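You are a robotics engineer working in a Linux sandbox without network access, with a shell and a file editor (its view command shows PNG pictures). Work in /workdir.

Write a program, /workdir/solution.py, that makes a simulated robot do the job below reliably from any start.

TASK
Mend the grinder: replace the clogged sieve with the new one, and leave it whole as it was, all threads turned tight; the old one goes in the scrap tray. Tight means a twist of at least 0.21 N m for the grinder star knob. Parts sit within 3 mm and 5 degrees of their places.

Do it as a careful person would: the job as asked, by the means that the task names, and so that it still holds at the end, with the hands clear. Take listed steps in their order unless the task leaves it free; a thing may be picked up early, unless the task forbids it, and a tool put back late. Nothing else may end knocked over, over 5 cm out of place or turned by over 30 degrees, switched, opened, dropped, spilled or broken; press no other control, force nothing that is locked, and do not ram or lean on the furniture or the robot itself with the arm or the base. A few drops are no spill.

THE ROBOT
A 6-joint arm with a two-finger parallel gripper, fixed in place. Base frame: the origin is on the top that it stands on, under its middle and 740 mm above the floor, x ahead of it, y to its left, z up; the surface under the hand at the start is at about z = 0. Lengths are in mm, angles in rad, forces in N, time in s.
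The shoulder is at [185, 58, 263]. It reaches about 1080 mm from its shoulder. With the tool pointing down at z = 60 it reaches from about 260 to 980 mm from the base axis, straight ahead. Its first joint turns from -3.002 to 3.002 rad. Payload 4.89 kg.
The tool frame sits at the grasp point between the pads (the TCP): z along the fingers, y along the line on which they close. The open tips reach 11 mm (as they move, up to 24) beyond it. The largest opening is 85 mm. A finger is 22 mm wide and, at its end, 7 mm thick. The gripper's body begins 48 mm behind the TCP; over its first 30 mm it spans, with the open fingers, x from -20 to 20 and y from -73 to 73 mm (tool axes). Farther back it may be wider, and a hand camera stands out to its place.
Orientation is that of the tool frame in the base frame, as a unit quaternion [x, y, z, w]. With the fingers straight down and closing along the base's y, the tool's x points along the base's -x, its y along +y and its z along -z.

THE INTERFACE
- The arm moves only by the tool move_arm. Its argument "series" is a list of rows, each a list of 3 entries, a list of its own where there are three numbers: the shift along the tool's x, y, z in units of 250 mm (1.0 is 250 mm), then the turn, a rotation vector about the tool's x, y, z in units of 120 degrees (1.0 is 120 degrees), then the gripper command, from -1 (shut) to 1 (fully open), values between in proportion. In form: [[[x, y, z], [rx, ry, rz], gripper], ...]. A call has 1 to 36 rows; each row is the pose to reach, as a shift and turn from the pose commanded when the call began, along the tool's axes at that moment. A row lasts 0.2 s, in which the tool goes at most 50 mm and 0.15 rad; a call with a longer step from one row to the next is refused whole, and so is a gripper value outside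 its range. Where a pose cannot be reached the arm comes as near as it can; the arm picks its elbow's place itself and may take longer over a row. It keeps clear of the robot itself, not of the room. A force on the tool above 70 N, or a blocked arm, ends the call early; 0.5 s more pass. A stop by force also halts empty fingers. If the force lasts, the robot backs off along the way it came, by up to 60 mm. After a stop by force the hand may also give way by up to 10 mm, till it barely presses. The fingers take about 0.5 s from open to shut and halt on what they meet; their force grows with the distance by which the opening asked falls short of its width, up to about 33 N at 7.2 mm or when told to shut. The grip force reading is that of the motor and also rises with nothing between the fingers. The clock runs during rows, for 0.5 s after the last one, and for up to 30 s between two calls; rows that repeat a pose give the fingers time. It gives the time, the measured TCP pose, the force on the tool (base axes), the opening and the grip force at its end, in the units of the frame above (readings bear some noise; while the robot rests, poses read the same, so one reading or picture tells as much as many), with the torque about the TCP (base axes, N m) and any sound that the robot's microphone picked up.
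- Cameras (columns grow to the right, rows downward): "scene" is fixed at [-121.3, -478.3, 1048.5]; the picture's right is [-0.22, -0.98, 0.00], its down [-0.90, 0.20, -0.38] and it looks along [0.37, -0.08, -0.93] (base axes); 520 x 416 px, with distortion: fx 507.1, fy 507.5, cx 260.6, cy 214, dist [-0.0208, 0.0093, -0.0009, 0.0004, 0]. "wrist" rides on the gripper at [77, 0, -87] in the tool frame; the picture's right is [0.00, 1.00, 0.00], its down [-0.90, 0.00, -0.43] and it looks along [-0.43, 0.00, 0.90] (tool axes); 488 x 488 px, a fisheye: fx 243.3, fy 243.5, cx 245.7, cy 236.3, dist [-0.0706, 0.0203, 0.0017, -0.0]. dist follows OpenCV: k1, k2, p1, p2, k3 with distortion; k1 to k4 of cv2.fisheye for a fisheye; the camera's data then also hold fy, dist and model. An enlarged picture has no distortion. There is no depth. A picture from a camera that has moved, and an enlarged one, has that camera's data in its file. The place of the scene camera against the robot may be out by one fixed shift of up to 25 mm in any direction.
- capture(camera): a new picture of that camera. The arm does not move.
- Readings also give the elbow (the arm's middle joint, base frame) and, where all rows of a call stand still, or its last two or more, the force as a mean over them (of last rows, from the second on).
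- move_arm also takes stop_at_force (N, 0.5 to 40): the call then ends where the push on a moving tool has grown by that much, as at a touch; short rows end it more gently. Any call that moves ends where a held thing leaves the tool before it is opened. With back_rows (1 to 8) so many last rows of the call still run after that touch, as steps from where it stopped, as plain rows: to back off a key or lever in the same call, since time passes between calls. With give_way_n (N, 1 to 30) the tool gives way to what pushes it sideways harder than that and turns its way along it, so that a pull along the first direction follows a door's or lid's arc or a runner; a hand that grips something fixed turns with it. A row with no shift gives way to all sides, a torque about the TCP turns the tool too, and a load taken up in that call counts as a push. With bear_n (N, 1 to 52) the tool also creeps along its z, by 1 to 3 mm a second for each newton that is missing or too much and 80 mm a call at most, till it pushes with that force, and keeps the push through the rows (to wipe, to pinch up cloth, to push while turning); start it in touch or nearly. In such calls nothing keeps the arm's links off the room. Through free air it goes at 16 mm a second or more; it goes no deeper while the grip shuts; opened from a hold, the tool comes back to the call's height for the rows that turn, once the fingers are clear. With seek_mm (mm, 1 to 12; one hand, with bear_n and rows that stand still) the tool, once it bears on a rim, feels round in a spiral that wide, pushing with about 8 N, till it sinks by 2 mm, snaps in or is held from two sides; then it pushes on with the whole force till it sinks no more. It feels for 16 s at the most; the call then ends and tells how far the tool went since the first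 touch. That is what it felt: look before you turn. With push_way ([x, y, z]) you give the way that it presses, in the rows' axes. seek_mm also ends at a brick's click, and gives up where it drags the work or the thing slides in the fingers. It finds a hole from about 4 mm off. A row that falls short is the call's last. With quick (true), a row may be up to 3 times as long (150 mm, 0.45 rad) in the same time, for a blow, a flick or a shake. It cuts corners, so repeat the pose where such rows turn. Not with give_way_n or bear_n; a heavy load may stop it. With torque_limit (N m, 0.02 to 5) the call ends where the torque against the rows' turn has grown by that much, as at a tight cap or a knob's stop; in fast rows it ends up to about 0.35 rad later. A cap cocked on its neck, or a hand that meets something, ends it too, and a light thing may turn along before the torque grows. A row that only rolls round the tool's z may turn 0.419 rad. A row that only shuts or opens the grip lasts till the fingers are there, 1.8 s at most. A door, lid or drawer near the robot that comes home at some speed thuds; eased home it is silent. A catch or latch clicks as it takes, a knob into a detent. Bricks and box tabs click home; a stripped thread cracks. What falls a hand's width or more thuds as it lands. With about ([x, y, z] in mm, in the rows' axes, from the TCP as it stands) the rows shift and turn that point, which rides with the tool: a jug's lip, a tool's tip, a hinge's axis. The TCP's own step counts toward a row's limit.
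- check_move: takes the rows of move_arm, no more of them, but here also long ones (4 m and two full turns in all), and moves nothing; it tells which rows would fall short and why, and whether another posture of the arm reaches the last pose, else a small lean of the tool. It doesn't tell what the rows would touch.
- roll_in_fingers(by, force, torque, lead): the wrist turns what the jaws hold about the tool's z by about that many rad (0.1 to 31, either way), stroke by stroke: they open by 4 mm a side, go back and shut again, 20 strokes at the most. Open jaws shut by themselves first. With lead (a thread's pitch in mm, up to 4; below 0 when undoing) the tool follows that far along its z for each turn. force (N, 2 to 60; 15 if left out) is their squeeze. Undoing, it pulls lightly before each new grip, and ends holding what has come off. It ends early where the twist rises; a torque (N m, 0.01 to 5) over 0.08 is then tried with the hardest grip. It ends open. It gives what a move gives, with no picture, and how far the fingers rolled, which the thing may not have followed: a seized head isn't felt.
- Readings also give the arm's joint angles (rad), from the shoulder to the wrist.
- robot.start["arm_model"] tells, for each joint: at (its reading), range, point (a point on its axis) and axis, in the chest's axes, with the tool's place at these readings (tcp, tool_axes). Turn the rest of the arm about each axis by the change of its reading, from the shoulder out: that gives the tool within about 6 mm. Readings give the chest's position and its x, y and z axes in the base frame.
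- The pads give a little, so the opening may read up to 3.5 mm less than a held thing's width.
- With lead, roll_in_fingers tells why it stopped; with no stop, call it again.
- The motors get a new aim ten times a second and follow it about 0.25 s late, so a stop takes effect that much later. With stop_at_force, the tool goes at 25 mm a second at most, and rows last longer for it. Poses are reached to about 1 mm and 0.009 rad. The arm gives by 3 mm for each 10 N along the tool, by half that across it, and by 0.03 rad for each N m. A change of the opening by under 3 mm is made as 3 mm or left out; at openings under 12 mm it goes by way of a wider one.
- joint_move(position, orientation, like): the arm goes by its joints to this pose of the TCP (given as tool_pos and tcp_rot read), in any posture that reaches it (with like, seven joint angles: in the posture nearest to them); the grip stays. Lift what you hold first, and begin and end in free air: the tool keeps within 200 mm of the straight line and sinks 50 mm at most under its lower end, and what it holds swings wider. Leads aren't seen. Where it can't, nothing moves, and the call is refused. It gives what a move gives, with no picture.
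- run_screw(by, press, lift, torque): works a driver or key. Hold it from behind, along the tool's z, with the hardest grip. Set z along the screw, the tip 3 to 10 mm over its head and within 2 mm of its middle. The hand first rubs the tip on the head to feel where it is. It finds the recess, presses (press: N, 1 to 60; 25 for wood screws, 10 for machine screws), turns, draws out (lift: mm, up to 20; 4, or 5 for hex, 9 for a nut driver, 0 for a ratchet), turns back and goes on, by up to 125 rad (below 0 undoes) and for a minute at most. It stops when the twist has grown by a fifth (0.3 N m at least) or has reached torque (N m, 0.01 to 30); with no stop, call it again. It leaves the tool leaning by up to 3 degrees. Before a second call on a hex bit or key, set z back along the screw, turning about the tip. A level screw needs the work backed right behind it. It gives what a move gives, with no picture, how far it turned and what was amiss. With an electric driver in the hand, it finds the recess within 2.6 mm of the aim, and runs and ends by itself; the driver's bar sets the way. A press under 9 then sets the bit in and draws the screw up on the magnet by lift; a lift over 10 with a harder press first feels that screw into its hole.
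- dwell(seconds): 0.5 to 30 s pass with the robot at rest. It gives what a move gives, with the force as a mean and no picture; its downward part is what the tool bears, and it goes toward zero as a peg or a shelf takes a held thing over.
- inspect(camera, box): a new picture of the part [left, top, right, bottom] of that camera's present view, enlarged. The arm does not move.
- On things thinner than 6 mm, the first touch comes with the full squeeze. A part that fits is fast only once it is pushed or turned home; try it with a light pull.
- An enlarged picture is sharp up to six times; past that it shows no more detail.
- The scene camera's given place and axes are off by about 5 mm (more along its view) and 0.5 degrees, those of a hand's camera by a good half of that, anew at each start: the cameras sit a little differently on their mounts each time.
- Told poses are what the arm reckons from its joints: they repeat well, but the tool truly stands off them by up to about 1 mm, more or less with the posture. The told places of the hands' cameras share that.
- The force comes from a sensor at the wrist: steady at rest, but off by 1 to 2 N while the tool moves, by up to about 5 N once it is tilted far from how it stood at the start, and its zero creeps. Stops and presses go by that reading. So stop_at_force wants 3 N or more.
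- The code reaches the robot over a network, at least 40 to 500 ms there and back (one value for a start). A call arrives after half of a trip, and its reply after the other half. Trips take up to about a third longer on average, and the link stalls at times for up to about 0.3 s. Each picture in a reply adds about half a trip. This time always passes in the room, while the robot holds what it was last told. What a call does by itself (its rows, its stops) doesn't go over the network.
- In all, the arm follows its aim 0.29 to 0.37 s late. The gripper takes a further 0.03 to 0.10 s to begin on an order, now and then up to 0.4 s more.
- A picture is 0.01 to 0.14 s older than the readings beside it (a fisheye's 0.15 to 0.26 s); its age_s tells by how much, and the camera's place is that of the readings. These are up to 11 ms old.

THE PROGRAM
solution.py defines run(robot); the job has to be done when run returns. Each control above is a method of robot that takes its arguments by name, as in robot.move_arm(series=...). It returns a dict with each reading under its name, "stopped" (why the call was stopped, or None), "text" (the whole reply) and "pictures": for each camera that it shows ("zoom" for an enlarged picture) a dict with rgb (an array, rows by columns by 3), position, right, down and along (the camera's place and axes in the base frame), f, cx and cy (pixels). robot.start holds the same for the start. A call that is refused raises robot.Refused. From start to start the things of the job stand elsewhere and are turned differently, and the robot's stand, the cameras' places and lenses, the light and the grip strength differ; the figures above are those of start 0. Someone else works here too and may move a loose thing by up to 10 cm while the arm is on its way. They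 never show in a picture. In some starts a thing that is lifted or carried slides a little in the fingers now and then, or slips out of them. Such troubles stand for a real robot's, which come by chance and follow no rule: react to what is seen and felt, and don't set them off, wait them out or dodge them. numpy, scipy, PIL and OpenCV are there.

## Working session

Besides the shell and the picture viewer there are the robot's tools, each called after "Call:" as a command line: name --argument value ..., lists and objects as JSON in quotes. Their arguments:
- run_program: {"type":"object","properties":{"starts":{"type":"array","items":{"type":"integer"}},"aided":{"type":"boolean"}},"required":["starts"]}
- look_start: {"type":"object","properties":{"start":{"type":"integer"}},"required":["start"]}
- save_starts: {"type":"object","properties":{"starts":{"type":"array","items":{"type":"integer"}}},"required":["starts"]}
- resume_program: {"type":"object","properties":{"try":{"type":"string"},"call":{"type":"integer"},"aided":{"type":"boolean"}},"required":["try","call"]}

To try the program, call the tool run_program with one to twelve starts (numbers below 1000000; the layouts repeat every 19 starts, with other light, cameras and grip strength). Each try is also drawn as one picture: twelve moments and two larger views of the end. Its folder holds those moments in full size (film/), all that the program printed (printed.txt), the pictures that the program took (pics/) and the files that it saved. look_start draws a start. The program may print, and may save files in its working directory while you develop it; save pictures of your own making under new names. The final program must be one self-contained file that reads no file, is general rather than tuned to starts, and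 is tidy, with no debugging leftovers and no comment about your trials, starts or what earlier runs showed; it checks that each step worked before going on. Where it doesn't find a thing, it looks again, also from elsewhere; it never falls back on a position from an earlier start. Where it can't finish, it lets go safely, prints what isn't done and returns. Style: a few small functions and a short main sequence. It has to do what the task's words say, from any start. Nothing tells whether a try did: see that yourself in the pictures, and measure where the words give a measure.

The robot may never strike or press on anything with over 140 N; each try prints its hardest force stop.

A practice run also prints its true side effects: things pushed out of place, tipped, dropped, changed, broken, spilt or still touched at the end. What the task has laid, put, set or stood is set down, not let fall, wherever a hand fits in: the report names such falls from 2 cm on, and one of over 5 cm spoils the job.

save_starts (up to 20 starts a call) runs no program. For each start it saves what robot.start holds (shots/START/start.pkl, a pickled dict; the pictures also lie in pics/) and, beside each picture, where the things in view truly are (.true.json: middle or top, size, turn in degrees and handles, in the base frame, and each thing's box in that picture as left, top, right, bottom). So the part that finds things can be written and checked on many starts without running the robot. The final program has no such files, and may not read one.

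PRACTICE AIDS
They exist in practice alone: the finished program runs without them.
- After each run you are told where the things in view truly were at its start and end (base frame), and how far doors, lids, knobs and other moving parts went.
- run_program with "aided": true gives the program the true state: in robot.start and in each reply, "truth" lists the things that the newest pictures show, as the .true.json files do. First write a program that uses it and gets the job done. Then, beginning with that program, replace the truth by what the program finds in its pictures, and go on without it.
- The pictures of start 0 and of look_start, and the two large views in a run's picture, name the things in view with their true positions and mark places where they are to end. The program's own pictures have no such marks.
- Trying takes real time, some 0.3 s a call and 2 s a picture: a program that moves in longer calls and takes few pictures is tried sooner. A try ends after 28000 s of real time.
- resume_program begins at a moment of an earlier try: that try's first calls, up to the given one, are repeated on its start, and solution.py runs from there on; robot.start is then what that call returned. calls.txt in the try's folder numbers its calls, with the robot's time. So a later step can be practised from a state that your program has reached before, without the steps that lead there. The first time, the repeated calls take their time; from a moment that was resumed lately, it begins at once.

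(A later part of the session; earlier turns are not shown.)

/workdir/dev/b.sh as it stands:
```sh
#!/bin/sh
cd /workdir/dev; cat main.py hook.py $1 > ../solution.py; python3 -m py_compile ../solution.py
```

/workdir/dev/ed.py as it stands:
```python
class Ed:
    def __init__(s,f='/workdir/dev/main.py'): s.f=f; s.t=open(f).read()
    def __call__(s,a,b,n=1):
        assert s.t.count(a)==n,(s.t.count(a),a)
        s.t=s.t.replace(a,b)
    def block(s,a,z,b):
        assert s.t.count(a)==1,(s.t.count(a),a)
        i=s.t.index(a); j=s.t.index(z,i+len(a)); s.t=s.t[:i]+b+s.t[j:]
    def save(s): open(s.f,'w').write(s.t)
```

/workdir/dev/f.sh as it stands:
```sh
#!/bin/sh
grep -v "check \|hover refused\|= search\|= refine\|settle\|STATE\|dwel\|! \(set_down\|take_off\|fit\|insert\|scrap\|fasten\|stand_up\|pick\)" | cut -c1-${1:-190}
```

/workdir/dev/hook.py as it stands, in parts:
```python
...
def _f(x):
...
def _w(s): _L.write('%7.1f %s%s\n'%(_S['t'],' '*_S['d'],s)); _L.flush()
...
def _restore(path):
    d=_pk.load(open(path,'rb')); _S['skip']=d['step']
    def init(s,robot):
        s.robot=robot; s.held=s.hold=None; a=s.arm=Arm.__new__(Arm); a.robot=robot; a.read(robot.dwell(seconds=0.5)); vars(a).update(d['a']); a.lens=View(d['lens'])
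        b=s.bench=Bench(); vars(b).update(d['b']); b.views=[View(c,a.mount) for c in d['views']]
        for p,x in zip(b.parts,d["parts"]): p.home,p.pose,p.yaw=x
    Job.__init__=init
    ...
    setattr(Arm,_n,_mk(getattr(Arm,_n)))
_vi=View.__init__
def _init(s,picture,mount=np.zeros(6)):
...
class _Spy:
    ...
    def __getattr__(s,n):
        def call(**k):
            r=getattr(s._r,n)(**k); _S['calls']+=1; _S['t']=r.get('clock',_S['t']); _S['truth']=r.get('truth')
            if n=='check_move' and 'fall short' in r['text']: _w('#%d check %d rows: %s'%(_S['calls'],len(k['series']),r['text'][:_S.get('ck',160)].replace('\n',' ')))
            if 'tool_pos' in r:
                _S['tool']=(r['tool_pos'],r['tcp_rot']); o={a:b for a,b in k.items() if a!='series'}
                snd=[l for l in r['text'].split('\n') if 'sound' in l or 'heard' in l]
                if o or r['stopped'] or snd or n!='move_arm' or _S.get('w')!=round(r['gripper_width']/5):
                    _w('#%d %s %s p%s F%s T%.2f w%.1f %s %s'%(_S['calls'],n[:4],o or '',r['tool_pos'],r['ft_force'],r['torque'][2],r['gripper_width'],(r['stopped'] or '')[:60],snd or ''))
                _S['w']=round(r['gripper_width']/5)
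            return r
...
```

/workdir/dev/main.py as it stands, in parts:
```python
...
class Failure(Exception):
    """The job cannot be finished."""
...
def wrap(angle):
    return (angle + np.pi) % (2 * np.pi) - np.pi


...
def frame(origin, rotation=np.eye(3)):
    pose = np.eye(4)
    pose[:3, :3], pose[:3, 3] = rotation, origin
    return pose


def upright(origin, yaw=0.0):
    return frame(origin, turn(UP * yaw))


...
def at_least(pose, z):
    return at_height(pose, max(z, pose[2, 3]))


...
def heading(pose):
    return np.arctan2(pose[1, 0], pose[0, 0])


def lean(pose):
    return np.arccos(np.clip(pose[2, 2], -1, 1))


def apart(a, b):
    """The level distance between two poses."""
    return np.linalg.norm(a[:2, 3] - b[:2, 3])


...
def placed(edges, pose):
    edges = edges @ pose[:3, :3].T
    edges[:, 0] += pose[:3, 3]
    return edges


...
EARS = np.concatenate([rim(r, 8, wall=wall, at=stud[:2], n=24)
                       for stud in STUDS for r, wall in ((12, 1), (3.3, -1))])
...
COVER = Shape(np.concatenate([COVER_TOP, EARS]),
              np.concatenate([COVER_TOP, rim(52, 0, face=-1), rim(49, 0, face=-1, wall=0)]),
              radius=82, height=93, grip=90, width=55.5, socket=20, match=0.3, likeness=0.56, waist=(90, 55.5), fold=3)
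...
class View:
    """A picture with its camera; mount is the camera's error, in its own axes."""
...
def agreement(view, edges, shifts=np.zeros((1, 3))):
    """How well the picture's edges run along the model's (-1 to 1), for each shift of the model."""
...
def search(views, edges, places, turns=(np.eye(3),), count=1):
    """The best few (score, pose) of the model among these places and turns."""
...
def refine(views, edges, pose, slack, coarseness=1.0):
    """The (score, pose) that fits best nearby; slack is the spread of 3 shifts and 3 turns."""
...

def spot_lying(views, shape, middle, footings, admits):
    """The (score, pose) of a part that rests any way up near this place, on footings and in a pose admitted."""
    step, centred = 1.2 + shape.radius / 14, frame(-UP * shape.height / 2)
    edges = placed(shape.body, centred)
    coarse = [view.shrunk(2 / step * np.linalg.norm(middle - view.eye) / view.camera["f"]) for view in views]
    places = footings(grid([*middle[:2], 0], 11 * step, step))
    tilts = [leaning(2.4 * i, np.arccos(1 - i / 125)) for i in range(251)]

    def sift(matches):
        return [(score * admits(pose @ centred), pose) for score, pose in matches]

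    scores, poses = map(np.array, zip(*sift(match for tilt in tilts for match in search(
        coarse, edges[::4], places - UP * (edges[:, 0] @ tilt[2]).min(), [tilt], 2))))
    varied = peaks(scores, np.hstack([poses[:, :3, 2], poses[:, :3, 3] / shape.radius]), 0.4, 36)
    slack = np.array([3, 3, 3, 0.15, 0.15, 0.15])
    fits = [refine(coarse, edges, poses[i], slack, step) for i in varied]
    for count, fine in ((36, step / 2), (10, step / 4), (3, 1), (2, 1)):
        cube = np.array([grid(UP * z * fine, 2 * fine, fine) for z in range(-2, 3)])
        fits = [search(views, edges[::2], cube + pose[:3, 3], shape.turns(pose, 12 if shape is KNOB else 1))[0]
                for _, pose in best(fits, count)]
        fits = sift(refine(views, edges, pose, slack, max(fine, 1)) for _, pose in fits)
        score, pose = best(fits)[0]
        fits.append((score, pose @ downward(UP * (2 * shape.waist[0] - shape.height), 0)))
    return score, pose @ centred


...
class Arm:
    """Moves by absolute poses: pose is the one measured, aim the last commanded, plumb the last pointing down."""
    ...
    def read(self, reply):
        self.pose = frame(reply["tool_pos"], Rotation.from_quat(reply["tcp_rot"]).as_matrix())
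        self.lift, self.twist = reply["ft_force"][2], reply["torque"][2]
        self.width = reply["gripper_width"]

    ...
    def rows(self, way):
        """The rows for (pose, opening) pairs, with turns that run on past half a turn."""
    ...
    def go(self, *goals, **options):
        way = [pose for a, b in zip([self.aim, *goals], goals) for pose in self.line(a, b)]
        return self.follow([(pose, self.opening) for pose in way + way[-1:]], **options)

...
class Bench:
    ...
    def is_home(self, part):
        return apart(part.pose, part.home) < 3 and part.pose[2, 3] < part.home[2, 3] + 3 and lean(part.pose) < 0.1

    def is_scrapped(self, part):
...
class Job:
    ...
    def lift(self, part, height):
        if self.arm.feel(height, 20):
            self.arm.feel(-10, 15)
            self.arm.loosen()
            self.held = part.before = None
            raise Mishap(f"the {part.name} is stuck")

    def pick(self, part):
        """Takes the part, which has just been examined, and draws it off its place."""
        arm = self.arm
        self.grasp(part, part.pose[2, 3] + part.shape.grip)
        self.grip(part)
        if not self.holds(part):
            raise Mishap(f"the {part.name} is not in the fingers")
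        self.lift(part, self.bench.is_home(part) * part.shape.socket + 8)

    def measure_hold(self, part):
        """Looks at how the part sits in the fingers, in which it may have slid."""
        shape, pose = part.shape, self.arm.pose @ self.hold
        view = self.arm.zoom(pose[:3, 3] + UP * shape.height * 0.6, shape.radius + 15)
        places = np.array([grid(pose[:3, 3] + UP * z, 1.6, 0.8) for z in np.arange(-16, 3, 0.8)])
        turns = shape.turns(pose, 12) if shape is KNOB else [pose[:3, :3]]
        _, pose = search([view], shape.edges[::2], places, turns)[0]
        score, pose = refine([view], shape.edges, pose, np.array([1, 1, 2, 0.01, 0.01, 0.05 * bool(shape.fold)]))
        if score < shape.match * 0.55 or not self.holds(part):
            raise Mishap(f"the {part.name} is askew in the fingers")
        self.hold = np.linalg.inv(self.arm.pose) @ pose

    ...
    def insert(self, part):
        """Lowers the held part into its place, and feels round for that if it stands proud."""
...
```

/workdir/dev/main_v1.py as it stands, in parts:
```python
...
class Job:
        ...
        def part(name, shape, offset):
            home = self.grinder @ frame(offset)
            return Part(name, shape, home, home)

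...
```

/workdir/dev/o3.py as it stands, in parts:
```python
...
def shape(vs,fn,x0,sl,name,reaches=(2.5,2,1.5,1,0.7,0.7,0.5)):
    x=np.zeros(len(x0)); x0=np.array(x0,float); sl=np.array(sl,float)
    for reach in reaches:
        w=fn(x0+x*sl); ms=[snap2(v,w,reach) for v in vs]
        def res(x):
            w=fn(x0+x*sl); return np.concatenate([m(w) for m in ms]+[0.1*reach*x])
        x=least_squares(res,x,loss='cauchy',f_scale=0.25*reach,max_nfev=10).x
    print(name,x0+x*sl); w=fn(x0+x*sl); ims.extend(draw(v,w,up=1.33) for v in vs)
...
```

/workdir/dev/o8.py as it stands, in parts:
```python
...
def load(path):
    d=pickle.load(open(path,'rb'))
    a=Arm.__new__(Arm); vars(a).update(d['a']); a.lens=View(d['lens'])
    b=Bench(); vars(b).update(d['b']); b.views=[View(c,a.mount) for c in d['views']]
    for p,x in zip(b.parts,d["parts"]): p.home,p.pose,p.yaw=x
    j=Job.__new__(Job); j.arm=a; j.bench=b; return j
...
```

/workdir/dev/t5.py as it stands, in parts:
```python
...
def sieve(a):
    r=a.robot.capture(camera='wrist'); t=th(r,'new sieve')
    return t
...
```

```bash
cd /workdir/runs/028_start119; n=$(grep -n "examine Mishap: a pose is out" log.txt | head -1 | cut -d: -f1); sed -n "$((n-6)),$((n+1))p" log.txt | cut -c1-250; sed -n 568,575p calls.txt | cut -c1-200; cd ../028_start112;  n=$(grep -n "left the tool" log.txt | head -1 | cut -d: -f1); sed -n "$((n-3)),$((n+100))p" log.txt | sh ../../dev/f.sh 160 | head -70
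```

```text
 1298.1 > fasten  star knob 1@<201.0 -470.8 0.7 y-146.1 l0.0>
 1298.1  > fit  star knob 1@<201.0 -470.8 0.7 y-146.1 l0.0>
 1298.1   > survey 
 1301.1    #556 move  p[252.6, -611.0, 234.7] F[-0.2, -0.4, -0.5] T-0.03 w85.2  
 1322.9   > locate  star knob 1@<201.0 -470.8 0.7 y-146.1 l0.0>
 1322.9    > examine  star knob 1@<201.0 -470.8 0.7 y-146.1 l0.0>
 1329.6    ! examine Mishap: a pose is out of reach
 1329.6   ! locate Mishap: a pose is out of reach
568 1323.2 s capture
569 1323.8 s check_move
570 1325.2 s move_arm
571 1329.6 s move_arm
572 1331.0 s move_arm
573 1331.4 s check_move
574 1332.8 s move_arm
575 1334.2 s move_arm
  907.2   #374 move {'stop_at_force': 20} p[588.5, -254.8, 151.9] F[0.0, -0.4, -0.7] T0.01 w57.9  
  907.2  > set_down  clogged sieve@<588.4 -255.1 82.6 y180.0 l0.0> <329.0 -247.9 4.0 y180.0 l0.0> 1.57
  907.2   > carry  clogged sieve@<588.4 -255.1 82.6 y180.0 l0.0> <329.4 -247.9 39.6 y90.0 l0.0>
  909.4    #375 move  p[521.1, -253.2, 156.7] F[0.1, -0.9, 0.0] T0.03 w0.0 stopped in row 7: the held thing left the tool; the commande 
  909.4   ! carry Mishap: stopped in row 7: the held thing left the tool; the commanded pose is now the measured one
  909.4 > recover 
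  909.4  > let_go 
  910.8   #376 move  p[521.2, -253.0, 156.7] F[0.1, -1.0, 0.2] T0.02 w8.1  
  914.1  #378 move {'stop_at_force': 20} p[521.1, -252.8, 206.5] F[-0.4, -0.3, -0.5] T0.01 w8.1  
  916.0  #379 move  p[521.1, -252.9, 206.4] F[-0.4, -0.5, -0.4] T0.01 w85.2  
  916.0 > scrap  clogged sieve@<520.8 -253.1 88.8 y-179.9 l0.0>
  916.0  > survey 
  946.3  > locate  clogged sieve@<520.8 -253.1 88.8 y-179.9 l0.0>
  946.3   > hunt  clogged sieve@<520.8 -253.1 88.8 y-179.9 l0.0>
  946.3    > survey 
  968.9    = spot_changes [v48 v47 v46] -> [[403.025, -271.878, 17.0] [373.025, -220.878, 17.0] [598.025, -244.878, 110.0] [250.025, -244.878, 17.0] [346.025, -
  968.9    > scrutinize  clogged sieve@<520.8 -253.1 88.8 y-179.9 l0.0> [598.025, -244.878, 110.0]
  993.9     = spot_lying [v58 v59 v60] -> [0.36 <652.2 -261.4 120.6 y162.3 l120.2>] (21s)
  993.9    = scrutinize  -> [0 -]
  993.9    > scrutinize  clogged sieve@<520.8 -253.1 88.8 y-179.9 l0.0> [403.025, -271.878, 17.0]
 1041.9     = spot_lying [v61 v62 v63] -> [0.93 <406.6 -271.6 0.5 y-50.8 l0.4>] (11s)
 1041.9     > examine  clogged sieve@<520.8 -253.1 88.8 y-179.9 l0.0> <406.6 -271.6 0.5 y-179.9 l0.0>
 1061.4     = examine  -> True
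 1061.4    = scrutinize  -> [1.00 <406.3 -272.0 0.3 y-179.9 l0.0>]
 1061.4  > stand_up  clogged sieve@<406.3 -272.0 0.3 y-179.9 l0.0>
 1061.4  > pick  clogged sieve@<406.3 -272.0 0.3 y-179.9 l0.0>
 1061.4   > grasp  clogged sieve@<406.3 -272.0 0.3 y-179.9 l0.0> 35.28
 1063.2    #447 move  p[406.4, -271.3, 110.0] F[0.5, -1.2, 0.4] T0.04 w69.3  
 1065.4    #448 move {'stop_at_force': 8} p[406.5, -272.1, 79.8] F[-0.2, -0.1, 0.6] T0.05 w69.3  
 1068.0    #449 move {'stop_at_force': 6} p[406.4, -272.0, 43.4] F[-0.3, -0.4, -0.2] T0.03 w69.3 stopped in row 3: the force on the tool changed by as much a 
 1068.0   ! grasp Mishap: the fingers met something above the clogged sieve
 1068.0 > recover 
 1068.0  > let_go 
 1069.5   #450 move  p[406.5, -272.1, 43.4] F[-0.4, -0.4, 0.0] T0.03 w77.1  
 1072.7  #452 move {'stop_at_force': 20} p[406.6, -272.0, 93.8] F[-0.5, -0.5, -0.2] T0.02 w77.1  
 1074.1  #453 move  p[406.6, -272.1, 93.8] F[-0.5, -0.2, -0.4] T0.02 w85.2  
 1074.1 > scrap  clogged sieve@<406.3 -272.0 0.3 y-179.9 l0.0>
 1074.1  > survey 
 1105.0  > locate  clogged sieve@<406.3 -272.0 0.3 y-179.9 l0.0>
 1105.0   > examine  clogged sieve@<406.3 -272.0 0.3 y-179.9 l0.0>
 1111.5   = examine  -> True
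 1111.5  > stand_up  clogged sieve@<406.4 -271.7 -0.0 y-179.9 l0.0>
 1111.5  > pick  clogged sieve@<406.4 -271.7 -0.0 y-179.9 l0.0>
 1111.5   > grasp  clogged sieve@<406.4 -271.7 -0.0 y-179.9 l0.0> 34.99
 1113.3    #477 move  p[406.3, -272.3, 96.2] F[0.6, -0.7, -0.1] T0.02 w69.3  
 1114.9    #478 move {'stop_at_force': 8} p[406.2, -272.3, 80.6] F[0.4, -1.1, 0.2] T0.04 w69.3  
 1119.1    #480 move {'stop_at_force': 6} p[406.5, -271.5, 35.2] F[0.2, -0.5, 0.5] T0.03 w69.3  
 1119.1   > grip  clogged sieve@<406.4 -271.7 -0.0 y-179.9 l0.0>
 1120.5    #481 move  p[406.5, -271.5, 35.3] F[-0.5, -0.4, 0.9] T0.03 w56.4  
 1121.9   #482 move {'stop_at_force': 20} p[406.8, -271.1, 42.9] F[-0.1, -0.6, -1.1] T0.01 w56.4  
 1121.9  > set_down  clogged sieve@<406.4 -271.7 -0.0 y-179.9 l0.0> <301.4 -246.6 4.0 y3.8 l0.0> 1.65
 1121.9   > carry  clogged sieve@<406.4 -271.7 -0.0 y-179.9 l0.0> <301.6 -246.6 39.3 y94.4 l0.2>
 1127.8   #484 move {'stop_at_force': 4} p[302.0, -247.2, 39.1] F[0.7, -0.3, 0.9] T0.02 w56.4 stopped in row 2: the force on the tool changed by as much a 
 1127.8   > release  clogged sieve@<301.4 -246.6 4.0 y114.9 l0.0>
 1129.2    #485 move  p[301.9, -247.1, 39.1] F[0.5, -0.7, 0.0] T0.02 w69.6  
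 1131.5    #486 move {'stop_at_force': 10} p[301.6, -246.8, 68.7] F[0.0, -0.6, -0.4] T0.02 w69.9  
 1131.5  > survey 
 1134.7   #488 move  p[301.2, -246.4, 235.1] F[0.2, -0.5, -0.2] T0.01 w85.2  
 1162.5  > examine  clogged sieve@<301.4 -246.6 4.0 y114.9 l0.0>
 1167.5  = examine  -> True
 1169.0 > fit  new sieve@<838.2 -121.3 -0.0 y180.0 l0.0>
 1169.0  > survey 
 1191.8  > locate  new sieve@<838.2 -121.3 -0.0 y180.0 l0.0>
 1191.8   > examine  new sieve@<838.2 -121.3 -0.0 y180.0 l0.0>
 1199.5   = examine  -> True
 1199.5  > stand_up  new sieve@<838.4 -121.3 0.1 y180.0 l0.0>
 1199.5  > pick  new sieve@<838.4 -121.3 0.1 y180.0 l0.0>
 1199.5   > grasp  new sieve@<838.4 -121.3 0.1 y180.0 l0.0> 35.07
 1201.4    #530 move  p[839.4, -122.2, 96.0] F[-0.1, -0.1, 0.2] T0.03 w69.3  
 1203.1    #531 move {'stop_at_force': 8} p[839.4, -122.4, 81.2] F[-0.3, -0.9, 0.1] T0.03 w69.3  
```

```bash
cd /workdir/dev; cat > /tmp/e.py <<'EOF'
import sys; sys.path.insert(0,'/workdir/dev')
from ed import Ed
e=Ed()
e('''def spot_lying(''','''def spot_ears(view, pose):
    """The cover's pose turned to where its ears show, if that is clearly not where the pose has them."""
    angles = np.radians(np.arange(-15, 16))
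    scores = [agreement(view, placed(EARS, pose @ upright(0, a)))[0] - 0.06 * (abs(a) > 0.03) for a in angles]
    return pose @ upright(0, angles[np.argmax(scores)])


def spot_lying(''')
e('''        _, pose = search([view], shape.edges[::2], places, turns)[0]
        score, pose = refine([view], shape.edges, pose, np.array([1, 1, 2, 0.01, 0.01, 0.05 * bool(shape.fold)]))
''','''        slack = np.array([1, 1, 2, 0.01, 0.01, 0.05 * bool(shape.fold)])
        _, pose = search([view], shape.edges[::2], places, turns)[0]
        score, pose = refine([view], shape.edges, pose, slack)
        if shape is COVER:
            score, pose = refine([view], shape.edges, spot_ears(view, pose), slack)
''')
e('''        return apart(part.pose, part.home) < 3 and part.pose[2, 3] < part.home[2, 3] + 3 and lean(part.pose) < 0.1
''','''        pose, home = part.pose, part.home
        if part.shape is COVER and abs(wrap(3 * (heading(pose) - heading(home)))) > 3 * 0.06:
            return False
        return apart(pose, home) < 3 and pose[2, 3] < home[2, 3] + 3 and lean(pose) < 0.1
''')
e("self.lift(part, self.bench.is_home(part) * part.shape.socket + 8)","self.lift(part, (apart(part.pose, part.home) < 8) * part.shape.socket + 8)")
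e.save()
e=Ed('/workdir/dev/hook.py')
e("_vi=View.__init__","""_fo0=Arm.follow
def _fo1(s,way,**o):
    a=s.aim
    try: return _fo0(s,way,**o)
    except Mishap as m:
        if 'out of reach' in str(m): _w('#%d short: %s -> %s at %s | %s'%(_S['calls'],_f(a),_f(way[-1][0]),_f(s.pose),_S['text'].replace('\\n',' ')[:520]))
        raise
Arm.follow=_fo1
_vi=View.__init__""")
e("_S['truth']=r.get('truth')","_S['truth']=r.get('truth'); _S['text']=r.get('text')")
e.save()
EOF
python3 /tmp/e.py; grep "STATE" ../runs/028_start119/log.txt | sed -n 11,12p
grep -h -A4 "> confirm  cover" ../runs/02[58]_*/log.txt | grep "= refine" | sed 's/.*-> \[\([0-9.]*\) .* y\([-0-9.]*\) .*/\1:\2/' | tr '\n' ' '
echo; grep -h -A5 "> take_off  cover" ../runs/02[58]_*/log.txt | grep "= refine" | sed 's/.*-> \[\([0-9.]*\) .* y\([-0-9.]*\) .*/\1:\2/' | tr '\n' ' '
```

```text
 1578.4 STATE 649 step 12 fasten star knob 2
 1818.4 STATE 721 step 13 fasten star knob 3
0.43:-45.2 0.46:-94.1 0.44:-90.2 0.43:-44.6 0.47:-89.9 0.44:-94.3 0.43:-44.7 0.44:-90.0 0.47:-45.0 0.59:179.7 0.42:-89.4 0.60:179.4 0.45:-45.2 0.41:-89.9 0.41:-40.8 0.48:0.2 0.42:-89.8 0.40:-89.5 0.63:-104.8 0.47:-45.2 0.45:-90.0 0.45:-89.6 0.45:-44.8 
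0.35:-94.2 0.42:-45.0 0.47:-90.0 0.45:-90.3 0.43:-44.6 0.45:-90.0 0.44:-90.0 0.42:-45.3 0.44:-89.9 0.50:-44.8 0.56:179.9 0.44:-89.4 0.55:179.7 0.45:-44.8 0.45:-90.0 0.41:-44.9 0.45:0.2 0.42:-89.7 0.43:-90.1 0.48:-89.9 0.44:-44.9 0.46:-89.9 0.46:-89.7 0.47:-44.4 
```

```bash
cd /workdir/dev; sed -i 's/heading(home)))) > 3 \* 0.06:/heading(home)))) > 3 * 0.15:/' main.py; grep "STATE" ../runs/028_start119/log.txt | sed -n 9,10p; cat > x4.py <<'EOF'

import pickle as _p
def _st(path):
    d=_p.load(open(path,'rb')); _restore(path)
_st('/workdir/runs/028_start119/state554.pkl')
def _stop(s,part): raise Failure('test end')
Job.pick=_stop
EOF
ls ../runs/028_start119/*.pkl | grep state | tr '\n' ' '
```

```text
 1197.9 STATE 506 step 10 fit cover
 1298.1 STATE 554 step 11 fasten star knob 1
../runs/028_start119/state125.pkl ../runs/028_start119/state193.pkl ../runs/028_start119/state264.pkl ../runs/028_start119/state307.pkl ../runs/028_start119/state350.pkl ../runs/028_start119/state413.pkl ../runs/028_start119/state461.pkl ../runs/028_start119/state506.pkl ../runs/028_start119/state554.pkl ../runs/028_start119/state58.pkl ../runs/028_start119/state649.pkl ../runs/028_start119/state721.pkl 
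```

```bash
cd /workdir/dev; sh b.sh x4.py
```

```text
(no output)
```

Call:
resume_program --try "028_start119" --call 554

```text
start 119: the program ran to its end; ended at 1381 s after 44 calls; force stops 0; side effects: none; picture: runs/029_start119/film.png
truly, at the start (base frame, mm): new sieve middle [291.0, -298.0, 17.0], turned -119.0 degrees; feed throat middle [253.0, -610.0, 124.0], turned -90.0 degrees; grinder cover middle [268.0, -610.0, 128.0], turned -90.0 degrees; grinder star knob middle [323.0, -610.0, 101.0], turned -90.0 degrees; grinder star knob middle [218.0, -549.0, 101.0], turned -90.0 degrees; grinder star knob middle [218.0, -671.0, 101.0], turned -90.0 degrees; scrap tray top [248.0, -870.0, 4.0], turned -90.0 degrees
truly, at the end (base frame, mm): feed throat middle [253.0, -612.0, 124.0], turned -93.0 degrees; grinder cover middle [267.0, -616.0, 128.0], turned -105.0 degrees; grinder star knob middle [391.0, -721.0, 11.0], turned -125.0 degrees; grinder star knob middle [201.0, -470.0, 11.0], turned -92.0 degrees; grinder star knob middle [172.0, -752.0, 11.0], turned -59.0 degrees; clogged sieve middle [246.0, -872.0, 21.0], turned -90.0 degrees; scrap tray top [248.0, -870.0, 4.0], turned -90.0 degrees; leaflet middle [513.0, -439.0, 133.0], turned -90.0 degrees
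1331 #18 examine a pose is out of reach
1369 #41 fit test end
Stopped because test end. Not done: fasten the star knob 1; fasten the star knob 2; fasten the star knob 3
end 1380.9 calls 44 real 21
```

```bash
cd /workdir/runs/029_start119; grep "short:" log.txt | cut -c1-800; grep -A3 "> examine" log.txt | cut -c1-200 | head -12
```

```text
 1331.2     #18 short: <252.5 -610.5 329.7 y-24.9 l0.0> -> <201.0 -470.8 235.0 y100.0 l0.0> at <210.7 -464.1 239.6 y96.1 l2.0> | clock: 1331.2 tool_pos: [210.7, -464.1, 239.6] tcp_rot: [0.669, 0.744, 0.014, -0.01] ft_force: [-0.6, -0.1, -0.3] torque: [0.01, -0.08, -0.03] gripper_width: 85.2 grasp_force: 0.0 joint angles: [-1.538, 0.096, 0.0, 2.014, 2.077, 1.566, -0.072] elbow: [68.0, -40.0, 686.1] joints allow a turn about the tool's z of: [3.142, -2.967] chest position: [0.0, 0.1, 262.9] chest axes: [[1.0, 0.0, 0.0], [0.0, 1.0, 0.0], [0.0, 0.0, 1.0]]
 1324.4    > examine  star knob 1@<201.0 -470.8 0.7 y-146.1 l0.0>
 1331.2     #18 short: <252.5 -610.5 329.7 y-24.9 l0.0> -> <201.0 -470.8 235.0 y100.0 l0.0> at <210.7 -464.1 239.6 y96.1 l2.0> | clock: 1331.2 tool_pos: [210.7, -464.1, 239.6] tcp_rot: [0.669, 0.744, 
 1331.2    ! examine Mishap: a pose is out of reach
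 1331.2   ! locate Mishap: a pose is out of reach
--
 1361.0    > examine  star knob 1@<201.0 -470.8 0.7 y-146.1 l0.0>
 1369.9     = search [v11] -> [[0.88 <201.0 -470.8 0.7 y-146.1 l0.0>]] (0s)
 1369.9     = refine [v11] -> [0.92 <200.8 -470.8 0.8 y-146.0 l0.0>] (0s)
 1369.9    = examine  -> True
```

```bash
cd /workdir/dev; cat >> x4.py <<'EOF'
_fo2=Arm.follow
def _fo3(s,way,**o):
    try: return _fo2(s,way,**o)
    except Mishap:
        print(_S['text'][:100].replace('\n',' '))
        r=s.robot.dwell(seconds=1); print(r['tool_pos'],r['joint angles'])
        print(s.robot.check_move(series=s.rows([way[-1]]))['text'][:300])
        r=s.robot.move_arm(series=s.rows([way[-1]]*2)); print(r['tool_pos'],r['joint angles'])
        print(np.round([p[:3,3] for p,_ in way[-5:]],1),np.round([np.degrees(heading(p)) for p,_ in way[-5:]],1),len(way))
        raise Failure('end')
Arm.follow=_fo3
EOF
sh b.sh x4.py
```

```text
(no output)
```

Call:
resume_program --try "028_start119" --call 554

```text
start 119: the program ran to its end; ended at 1340 s after 25 calls; force stops 0; side effects: none; picture: runs/030_start119/film.png
truly, at the start (base frame, mm): new sieve middle [291.0, -298.0, 17.0], turned -119.0 degrees; feed throat middle [253.0, -610.0, 124.0], turned -90.0 degrees; grinder cover middle [268.0, -610.0, 128.0], turned -90.0 degrees; grinder star knob middle [323.0, -610.0, 101.0], turned -90.0 degrees; grinder star knob middle [218.0, -549.0, 101.0], turned -90.0 degrees; grinder star knob middle [218.0, -671.0, 101.0], turned -90.0 degrees; scrap tray top [248.0, -870.0, 4.0], turned -90.0 degrees
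truly, at the end (base frame, mm): feed throat middle [253.0, -612.0, 124.0], turned -93.0 degrees; grinder cover middle [267.0, -616.0, 128.0], turned -105.0 degrees; grinder star knob middle [391.0, -721.0, 11.0], turned -125.0 degrees; grinder star knob middle [201.0, -470.0, 11.0], turned -92.0 degrees; grinder star knob middle [172.0, -752.0, 11.0], turned -59.0 degrees; clogged sieve middle [246.0, -872.0, 21.0], turned -90.0 degrees; scrap tray top [248.0, -870.0, 4.0], turned -90.0 degrees; leaflet middle [513.0, -439.0, 133.0], turned -90.0 degrees
clock: 1331.2 tool_pos: [211.3, -464.4, 239.4] tcp_rot: [0.667, 0.745, 0.014, -0.011] ft_force: [-0.
[211.3, -464.5, 239.3] [-1.536, 0.098, 0.0, 2.012, 2.075, 1.569, -0.072]
every row is in reach
[200.4, -471.1, 235.6] [-1.56, 0.094, 0.0, 2.039, 2.135, 1.566, -0.162]
[[ 210.7 -497.   252.8]
 [ 207.5 -488.2  246.8]
 [ 204.2 -479.5  240.9]
 [ 201.  -470.8  235. ]
 [ 201.  -470.8  235. ]] [ 76.6  84.4  92.2 100.  100. ] 17
1334 #21 examine end
Stopped because end. Not done: fasten the star knob 1; fasten the star knob 2; fasten the star knob 3
clock: 1336.2 tool_pos: [200.5, -471.1, 235.6] tcp_rot: [0.644, 0.765, 0.001, 0.003] ft_force: [-0.3
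[200.5, -471.1, 235.6] [-1.56, 0.094, 0.0, 2.039, 2.135, 1.566, -0.161]
every row is in reach
[211.6, -464.0, 239.4] [-1.534, 0.096, 0.0, 2.014, 2.077, 1.567, -0.075]
[[ 211.3 -464.4  239.4]
 [ 211.3 -464.4  239.4]] [96.3 96.3] 2
1339 #25 let_go end
ine 1094, in let_go
    self.arm.loosen()
    ~~~~~~~~~~~~~~~^^
  File "solution.py", line 544, in loosen
    self.jaws(min(self.width + 8, 85))
    ~~~~~~~~~^^^^^^^^^^^^^^^^^^^^^^^^^
  File "solution.py", line 541, in jaws
    self.follow([(self.aim, opening)] * 2)
    ~~~~~~~~~~~^^^^^^^^^^^^^^^^^^^^^^^^^^^
  File "solution.py", line 1395, in _fo3
    raise Failure('end')
<run_path>.Failure: end

end 1339.8 calls 25 real 13
```

```bash
cd /workdir/dev; cat > /tmp/e.py <<'EOF'
import sys; sys.path.insert(0,'/workdir/dev')
from ed import Ed
e=Ed()
e('''bear_n=8, seek_mm=4))
        self.aim = frame(self.pose[:3, 3], self.aim[:3, :3])
''','''bear_n=8, seek_mm=4))
        self.take_bearings()
''')
e('''        self.go(at_least(self.aim, z))
        self.aim = frame(self.pose[:3, 3], self.aim[:3, :3])
''','''        self.go(at_least(self.aim, z))
        self.take_bearings()
''')
e('''    def azimuth(self, place):''','''    def take_bearings(self):
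        """Takes the measured pose for the aim, but keeps the aim's turn if that is as good as reached."""
        reached = np.linalg.norm((self.pose - self.aim)[:3, :3]) < 0.025
        self.aim = frame(self.pose[:3, 3], (self.aim if reached else self.pose)[:3, :3])

    def azimuth(self, place):''')
e.save()
EOF
python3 /tmp/e.py; cat > x4.py <<'EOF'

_restore('/workdir/runs/028_start119/state506.pkl')
def _stop(s,part): raise Failure('test end')
Job.tighten=_stop
EOF
sh b.sh x4.py
```

```text
(no output)
```

Call:
resume_program --try "028_start119" --call 506

```text
start 119: the program ran to its end; ended at 1360 s after 90 calls; force stops 0; side effects: none; picture: runs/031_start119/film.png
truly, at the start (base frame, mm): new sieve middle [291.0, -298.0, 17.0], turned -119.0 degrees; feed throat middle [253.0, -610.0, 124.0], turned -90.0 degrees; grinder cover middle [268.0, -610.0, 128.0], turned -90.0 degrees; grinder star knob middle [323.0, -610.0, 101.0], turned -90.0 degrees; grinder star knob middle [218.0, -549.0, 101.0], turned -90.0 degrees; grinder star knob middle [218.0, -671.0, 101.0], turned -90.0 degrees; scrap tray top [248.0, -870.0, 4.0], turned -90.0 degrees
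truly, at the end (base frame, mm): feed throat middle [253.0, -611.0, 124.0], turned -90.0 degrees; grinder cover middle [268.0, -610.0, 128.0], turned -90.0 degrees; grinder star knob middle [391.0, -721.0, 11.0], turned -125.0 degrees; grinder star knob middle [218.0, -549.0, 107.0], turned -72.0 degrees; grinder star knob middle [172.0, -752.0, 11.0], turned -59.0 degrees; clogged sieve middle [246.0, -872.0, 21.0], turned -90.0 degrees; scrap tray top [248.0, -870.0, 4.0], turned -90.0 degrees; leaflet middle [513.0, -439.0, 133.0], turned -90.0 degrees; scrap tray middle [248.0, -870.0, 14.0], turned -90.0 degrees
1352 #87 fasten test end
Stopped because test end. Not done: fasten the star knob 1; fasten the star knob 2; fasten the star knob 3
end 1359.7 calls 90 real 54
```

```bash
cd /workdir/runs/031_start119; n=$(grep -n "> insert  cover" log.txt | head -1 | cut -d: -f1); sed -n "$n,$((n+22))p" log.txt | cut -c1-170
```

```text
 1246.5  > insert  cover@<50.4 -673.3 -0.1 y-89.9 l0.0>
 1246.5   > carry  cover@<50.4 -673.3 -0.1 y-89.9 l0.0> <252.2 -610.9 172.4 y119.8 l0.1>
 1253.1   > measure_hold  cover@<50.4 -673.3 -0.1 y-89.9 l0.0>
 1253.1    = search [v9] -> [[0.32 <250.7 -610.0 146.5 y-89.9 l0.1>]] (0s)
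 1253.1    = refine [v9] -> [0.32 <251.9 -610.1 145.8 y-90.2 l0.3>] (0s)
 1253.1    = refine [v9] -> [0.41 <251.8 -609.9 145.9 y-82.0 l0.3>] (0s)
 1256.8   settle 1 miss [0.2, 0.2, 0.3]
 1259.6   #31 move {'stop_at_force': 6} p[253.6, -611.3, 202.4] F[-0.6, -0.4, -3.3] T-0.02 w55.2  
 1266.6   settle 5 miss [-0.3, 0.6, 0.4]
 1268.8   #37 move {'stop_at_force': 8} p[253.4, -611.2, 179.1] F[-0.6, -0.2, -1.7] T-0.11 w55.2 stopped in row 2: the force on the tool changed by as much a 
 1268.8   > release  cover@<252.3 -610.5 82.0 y-90.0 l0.0> 12
 1270.4    #38 move  p[253.4, -611.2, 179.1] F[-0.8, -0.2, -0.1] T-0.03 w67.2  
 1272.9    #39 move {'stop_at_force': 10} p[253.5, -611.0, 208.9] F[-0.4, 0.0, -0.1] T-0.05 w67.2  
 1272.9  > confirm  cover@<252.3 -610.5 82.0 y-90.0 l0.0>
 1272.9   > examine  cover@<252.3 -610.5 82.0 y-90.0 l0.0>
 1277.8    = search [v10] -> [[0.46 <252.3 -611.3 82.0 y-90.0 l0.0>]] (1s)
 1277.8    = refine [v10] -> [0.45 <252.6 -611.2 81.7 y-89.9 l0.0>] (0s)
 1277.8   = examine  -> True
 1277.8 > fasten  star knob 1@<201.0 -470.8 0.7 y-146.1 l0.0>
 1277.8  > fit  star knob 1@<201.0 -470.8 0.7 y-146.1 l0.0>
 1277.8   > survey 
 1282.0    #46 move  p[252.6, -611.4, 235.2] F[-0.5, -0.1, -0.3] T-0.04 w85.2  
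 1303.8   > locate  star knob 1@<201.0 -470.8 0.7 y-146.1 l0.0>
```

```bash
cd /workdir/dev; cat > x4.py <<'EOF'

_restore('/workdir/runs/028_start119/state554.pkl'); _S['skip']-=1
def _stop(s,part): raise Failure('test end')
Job.tighten=_stop
EOF
sh b.sh x4.py
```

```text
(no output)
```

Call:
resume_program --try "028_start119" --call 554

```text
start 119: the program ran to its end; ended at 1453 s after 89 calls; force stops 0; side effects: none; picture: runs/032_start119/film.png
truly, at the start (base frame, mm): new sieve middle [291.0, -298.0, 17.0], turned -119.0 degrees; feed throat middle [253.0, -610.0, 124.0], turned -90.0 degrees; grinder cover middle [268.0, -610.0, 128.0], turned -90.0 degrees; grinder star knob middle [323.0, -610.0, 101.0], turned -90.0 degrees; grinder star knob middle [218.0, -549.0, 101.0], turned -90.0 degrees; grinder star knob middle [218.0, -671.0, 101.0], turned -90.0 degrees; scrap tray top [248.0, -870.0, 4.0], turned -90.0 degrees
truly, at the end (base frame, mm): feed throat middle [253.0, -611.0, 124.0], turned -92.0 degrees; grinder cover middle [267.0, -611.0, 128.0], turned -90.0 degrees; grinder star knob middle [391.0, -721.0, 11.0], turned -125.0 degrees; grinder star knob middle [218.0, -549.0, 107.0], turned -72.0 degrees; grinder star knob middle [172.0, -752.0, 11.0], turned -59.0 degrees; clogged sieve middle [246.0, -872.0, 21.0], turned -90.0 degrees; scrap tray top [248.0, -870.0, 4.0], turned -90.0 degrees; leaflet middle [513.0, -439.0, 133.0], turned -90.0 degrees; scrap tray middle [248.0, -870.0, 14.0], turned -90.0 degrees
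1445 #86 fasten test end
Stopped because test end. Not done: fasten the star knob 1; fasten the star knob 2; fasten the star knob 3
end 1453.2 calls 89 real 49
```

```bash
cd /workdir/runs/032_start119; n=$(grep -n "> pick  cover" log.txt | head -1 | cut -d: -f1); sed -n "$n,$((n+32))p" log.txt | cut -c1-150
```

```text
 1333.3  > pick  cover@<251.8 -613.2 82.0 y-104.8 l0.0>
 1333.3   > grasp  cover@<251.8 -613.2 82.0 y-104.8 l0.0> 171.96
 1336.0    #21 move  p[252.5, -613.2, 231.9] F[-0.6, 0.1, 0.5] T-0.03 w67.2  
 1337.8    #22 move {'stop_at_force': 8} p[252.5, -613.3, 217.5] F[-0.5, -0.1, 0.4] T-0.02 w67.2  
 1340.6    settle 2 miss [0.2, 0.4, -0.3]
 1343.6    #25 move {'stop_at_force': 6} p[251.4, -613.1, 172.1] F[-0.4, -0.3, 0.5] T-0.02 w67.2  
 1343.6    settle 0 miss [0.4, -0.1, -0.1]
 1343.6   > grip  cover@<251.8 -613.2 82.0 y-104.8 l0.0>
 1345.2    #26 move  p[251.7, -612.6, 172.5] F[-0.2, -0.4, 0.2] T-0.02 w53.5  
 1347.7   #27 move {'stop_at_force': 20} p[252.0, -612.5, 200.1] F[-0.3, -0.3, -3.7] T-0.02 w53.5  
 1347.7  > insert  cover@<251.8 -613.2 82.0 y-104.8 l0.0>
 1347.7   > carry  cover@<251.8 -613.2 82.0 y-104.8 l0.0> <252.1 -609.9 172.5 y134.6 l0.3>
 1349.8   > measure_hold  cover@<251.8 -613.2 82.0 y-104.8 l0.0>
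 1349.8    = search [v9] -> [[0.36 <250.7 -611.0 153.4 y-90.3 l0.2>]] (0s)
 1349.8    = refine [v9] -> [0.36 <251.4 -610.5 151.9 y-89.9 l0.1>] (0s)
 1349.8    = refine [v9] -> [0.37 <251.2 -610.6 151.9 y-90.0 l0.2>] (0s)
 1353.2   settle 1 miss [-0.1, -0.1, -0.3]
 1356.3   #32 move {'stop_at_force': 6} p[252.7, -610.6, 196.7] F[-0.3, -0.5, -3.0] T-0.01 w53.5  
 1356.3   settle 0 miss [-0.4, 0.1, -0.3]
 1358.6   #33 move {'stop_at_force': 8} p[252.5, -610.5, 172.6] F[-0.4, -0.6, -3.1] T-0.02 w53.5 stopped in row 2: the force on the tool changed by as
 1358.6   > release  cover@<252.3 -610.5 82.0 y-90.0 l0.0> 12
 1360.2    #34 move  p[252.5, -610.5, 172.6] F[-0.6, -0.3, 0.1] T-0.01 w68.0  
 1362.6    #35 move {'stop_at_force': 10} p[252.3, -610.5, 203.1] F[-0.2, -0.5, -0.2] T-0.04 w68.0  
 1362.6  > confirm  cover@<252.3 -610.5 82.0 y-90.0 l0.0>
 1362.6   > examine  cover@<252.3 -610.5 82.0 y-90.0 l0.0>
 1367.4    = search [v10] -> [[0.47 <251.5 -610.5 82.0 y-90.0 l0.0>]] (1s)
 1367.4    = refine [v10] -> [0.47 <251.9 -611.1 81.8 y-90.2 l0.0>] (0s)
 1367.4   = examine  -> True
 1367.4 > fasten  star knob 1@<201.0 -470.8 0.7 y-146.1 l0.0>
 1367.4  > fit  star knob 1@<201.0 -470.8 0.7 y-146.1 l0.0>
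 1367.4   > survey 
 1371.5    #42 move  p[251.9, -611.5, 234.6] F[-0.5, 0.0, -0.1] T-0.04 w85.2  
 1393.5   > locate  star knob 1@<201.0 -470.8 0.7 y-146.1 l0.0>
```

```bash
cd /workdir/runs; python3 - <<'EOF'
import re,glob
n=0;picks=0
for f in sorted(glob.glob('0*/log.txt')):
    L=open(f).read().split('\n')
    if len(L)<150: continue
    inj=any('DROP' in l for l in L); n+=1; picks+=sum('> grip ' in l for l in L)
    for i,l in enumerate(L):
        if re.search(r'#\d+ .*left the tool',l) and not any('DROP' in x for x in L[i:i+6]):
            g=[x for x in L[max(0,i-12):i] if '> grip ' in x or '> pick' in x]; k=sum('> grip ' in x for x in L[:i])
            if not g: continue
            t0=float(g[-1].split()[0]); m=re.search(r'> \w+ +(.*?)@<(\S+) (\S+) (\S+)',g[-1]); p=re.search(r'p\[(\S+), (\S+), (\S+)\]',l)
            a=[float(x) for x in m.groups()[1:]]; b=[float(x) for x in p.groups()]
            print(f.split('/')[0],'inj' if inj else '','pick#%d'%k,m[1],'from z%.0f'%a[2],'dt %.1f'%(float(l.split()[0])-t0),'dxy %.0f z %.0f'%(((a[0]-b[0])**2+(a[1]-b[1])**2)**.5,b[2]))
print(n,picks)
EOF
```

```text
020_start12  pick#0 star knob 3 from z97 dt 24.7 dxy 81 z 108
020_start6  pick#0 star knob 2 from z97 dt 23.9 dxy 88 z 248
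021_start8  pick#0 cover from z81 dt 17.8 dxy 200 z 117
024_start4 inj pick#8 star knob 2 from z21 dt 22.5 dxy 551 z 56
024_start8 inj pick#8 star knob 3 from z21 dt 8.1 dxy 6 z 55
024_start8 inj pick#15 star knob 3 from z21 dt 8.2 dxy 6 z 55
025_start102  pick#1 star knob 1 from z97 dt 7.7 dxy 80 z 74
025_start102  pick#6 clogged sieve from z82 dt 7.4 dxy 77 z 152
025_start109  pick#6 clogged sieve from z82 dt 6.2 dxy 69 z 158
025_start109  pick#13 star knob 2 from z1 dt 4.7 dxy 26 z 122
026_start3 inj pick#12 new sieve from z0 dt 7.7 dxy 145 z 157
026_start3 inj pick#17 star knob 1 from z21 dt 16.4 dxy 377 z 54
028_start112  pick#6 clogged sieve from z83 dt 6.7 dxy 67 z 157
028_start120  pick#5 feed throat from z110 dt 7.9 dxy 163 z 53
90 594
```

```bash
cd /workdir/runs; for r in 025_start102 025_start109 028_start112; do grep "> set_down  clogged\|= scrutinize  -> \[[01]\.[0-9][0-9]" $r/log.txt | cut -c1-140; echo; done; python3 - <<'EOF'
import re,glob
for f in sorted(glob.glob('/workdir/runs/02[1-9]*/log.txt')):
    T=open(f).read(); G=re.search(r'= calibrate .*-> \[\S+ <(\S+) (\S+) \S+ y(\S+)',T)
    t=re.findall(r'> set_down  clogged.*> <(\S+) (\S+) 4.0',T)
    if G and t and 'DROP clogged' in T:
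        import math
        print(f.split('/')[-2],[round(math.hypot(float(a)-float(G[1]),float(b)-float(G[2]))) for a,b in t],re.findall(r'DROP clogged sieve at (.*)',T))
EOF
```

```text
 1028.7  > set_down  clogged sieve@<203.2 -560.0 82.3 y-90.2 l0.0> <197.5 -820.1 4.0 y90.0 l0.0> 3.14
 1152.7  > set_down  clogged sieve@<201.5 -629.0 82.5 y-90.2 l0.0> <196.5 -821.1 4.0 y90.0 l0.0> 3.14

  867.1  > set_down  clogged sieve@<540.0 -251.3 81.9 y-45.0 l0.0> <720.0 -440.9 4.0 y135.0 l0.0> 3.93
 1055.2  > set_down  clogged sieve@<781.1 -250.6 0.1 y-156.3 l0.0> <720.0 -440.9 4.0 y135.0 l0.0> 3.93

  907.2  > set_down  clogged sieve@<588.4 -255.1 82.6 y180.0 l0.0> <329.0 -247.9 4.0 y180.0 l0.0> 1.57
 1061.4    = scrutinize  -> [1.00 <406.3 -272.0 0.3 y-179.9 l0.0>]
 1121.9  > set_down  clogged sieve@<406.4 -271.7 -0.0 y-179.9 l0.0> <301.4 -246.6 4.0 y3.8 l0.0> 1.65

023_start15 [261, 260, 261] ['[169, -5, 51] -> [([158, 6, 17], 0)]', '[170, 4, 42] -> [([159, 6, 17], 0)]']
024_start0 [260, 269] ['[138, -2, 75] -> [([159, 2, 17], 0)]', '[256, -6, 68] -> [([223, -4, 36], 47)]']
024_start11 [261] ['[59, 0, 122] -> [([1, 1, 99], 0)]']
024_start16 [261] ['[260, -7, 73] -> [([251, -4, 21], 0)]']
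024_start17 [260] ['[76, -2, 117] -> [([134, 78, 29], 90)]']
024_start2 [260, 261] ['[199, -4, 75] -> [([147, -4, 17], 0)]', '[261, -6, 36] -> [([263, -6, 21], 0)]']
024_start3 [260] ['[260, -5, 28] -> [([250, -3, 21], 0)]']
024_start5 [260, 260] ['[137, -3, 150] -> [([169, -10, 17], 180)]', '[169, -9, 162] -> [([172, -22, 17], 180)]']
024_start9 [261, 264] ['[153, -3, 73] -> [([144, -13, 20], 175)]', '[265, -6, 22] -> [([264, -7, 21], 180)]']
026_start0 [261] ['[261, -5, 18] -> [([246, -7, 21], 0)]']
026_start11 [261] ['[77, -2, 96] -> [([293, -4, 21], 0)]']
026_start14 [262] ['[245, -4, 31] -> [([259, -3, 33], 90)]']
026_start17 [260, 311, 312] ['[92, -2, 96] -> [([78, -1, 99], 0)]', '[267, -3, 42] -> [([224, -2, 17], 180)]']
026_start2 [261, 294] ['[107, -1, 95] -> [([175, 0, 29], 90)]']
026_start3 [260, 265, 265] ['[76, -1, 116] -> [([135, -3, 21], 171)]', '[242, 36, 43] -> [([222, 82, 17], 180)]']
026_start4 [261, 260] ['[77, -2, 116] -> [([65, -3, 99], 0)]']
026_start7 [261, 265] ['[107, -3, 96] -> [([130, -2, 20], 174)]', '[252, -6, 18] -> [([265, 10, 33], 90)]']
026_start9 [261, 261] ['[76, -2, 117] -> [([43, -1, 103], 9)]']
```

```bash
cd /workdir/runs; grep -H "DROP cover" 02*/log.txt | sed 's#/log.txt:.*DROP cover at##' | while read r rest; do echo "$r $rest | $(grep -h 'Stopped\|mended' $r/printed.txt | cut -c1-70)"; done
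```

```text
021_start14 [3, -111, 136] -> [([15, -286, 35], 116)] | Stopped because the cover is out of reach. Not done: fit the cover; fa
021_start2 [0, 0, 105] -> [([1, 15, 128], 0)] | Stopped because the cover was not found. Not done: take off the cover;
023_start1 [4, -111, 154] -> [([-37, -455, -694], 0)] | Stopped because the cover was not found. Not done: fit the cover; fast
023_start11 [53, -180, 49] -> [([50, -176, 46], 0)] | Stopped because the fingers met something above the star knob 3. Not d
023_start13 [0, 1, 152] -> [([-59, -800, -694], 0)] | Stopped because the cover was not found. Not done: fit the cover; fast
023_start14 [-5, -175, 83] -> [([-3, -172, 46], 0)] | Stopped because the star knob 1 is out of reach. Not done: fasten the 
023_start15 [0, -16, 152] -> [([368, -859, -681], 116)] | Stopped because the cover was not found. Not done: fit the cover; fast
023_start2 [45, -129, 116] -> [([-42, -244, 44], 116)] | Stopped because the cover was not found. Not done: take off the cover;
024_start2 [-1, -123, 96] -> [([-20, -166, 46], 0)] | Stopped because the fingers met something above the star knob 3. Not d
024_start3 [7, -14, 152] -> [([-295, -863, -694], 0)] | Stopped because the cover was not found. Not done: fit the cover; fast
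024_start7 [40, -114, 117] -> [([-54, -189, 34], 116)] | Stopped because the cover is out of reach. Not done: take off the cove
026_start0 [0, -108, 135] -> [([-8, -242, 46], 180)] | Stopped because the cover was not found. Not done: fit the cover; fast
026_start17 [0, -17, 152] -> [([31, -905, -699], 116)] | Stopped because the cover was not found. Not done: fit the cover; fast
026_start9 [-3, -95, 153] -> [([252, -466, -681], 116)] | Stopped because the cover was not found. Not done: fit the cover; fast
```

```bash
cd /workdir/runs; python3 - <<'EOF'
import re,glob,numpy as np
for f in sorted(glob.glob('028*/log.txt')):
    T=open(f).read(); G=[float(x) for x in re.search(r'= calibrate .*-> \[\S+ <(\S+) (\S+) \S+ y(\S+)',T).groups()]
    a=np.radians(G[2]); R=np.array([[np.cos(a),np.sin(a)],[-np.sin(a),np.cos(a)]])
    t=re.findall(r'> set_down  (\S+ ?\S*?)\s?\d?@.*> <(\S+) (\S+) 0.0',T)
    n=re.search(r'> fit  new sieve@<(\S+) (\S+)',T)
    loc=lambda x,y:tuple(int(v) for v in R@[float(x)-G[0],float(y)-G[1]])
    print(f[4:12],int(G[2]),'new',loc(*n.groups()),[(k[:2],*loc(x,y)) for k,x,y in t])
EOF
cd ../dev; python3 o13.py 3 028_start114 028_start113 028_start116 028_start112 028_start121 028_start123 2>&1 | tail -3
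```

```text
start112 180 new (-249, -132) [('st', -160, -30), ('st', 0, 169), ('st', 140, -49), ('co', 0, -200), ('fe', -160, 49)]
start113 -44 new (-76, -129) [('st', -141, -56), ('st', 21, 134), ('st', 141, -85), ('co', 49, -205), ('fe', 92, 148)]
start114 -90 new (41, 146) [('st', -139, -50), ('st', -30, 169), ('st', 140, -79), ('co', 90, -209), ('fe', -9, -150)]
start115 -45 new (-195, 3) [('st', -141, -56), ('st', 49, 134), ('st', 141, -84), ('co', 7, -205), ('fe', -91, -148)]
start116 0 new (-129, -64) [('st', -60, -140), ('st', 60, 140), ('st', 140, -80), ('co', 50, -200), ('fe', -180, 10)]
start117 -90 new (-246, 53) [('st', -140, 79), ('st', 70, 139), ('st', 140, -80), ('co', 200, 159), ('fe', -49, 149)]
start118 -90 new (-210, -32) [('st', -139, -70), ('st', 59, 170), ('st', 140, -79), ('co', 60, -209), ('fe', -39, -150)]
start119 -90 new (-311, 38) [('st', -140, -49), ('st', 110, 140), ('st', 140, -80), ('co', 59, -200), ('fe', -40, -150)]
start120 -45 new (-181, -250) [('st', -141, -56), ('st', 35, 134), ('st', 141, -84), ('co', 7, -205), ('fe', -176, 6)]
start121 -90 new (63, 182) [('st', -169, 0), ('st', 119, 130), ('st', 140, -79), ('co', 160, -209), ('fe', -210, 59)]
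start122 -90 new (-204, 24) [('st', -139, -50), ('st', 69, 140), ('st', 140, -79), ('co', 60, -209), ('fe', -39, -150)]
start123 -44 new (-162, -75) [('st', -63, -134), ('st', -6, 134), ('st', 141, -85), ('co', 49, -205), ('fe', 63, 148)]
```

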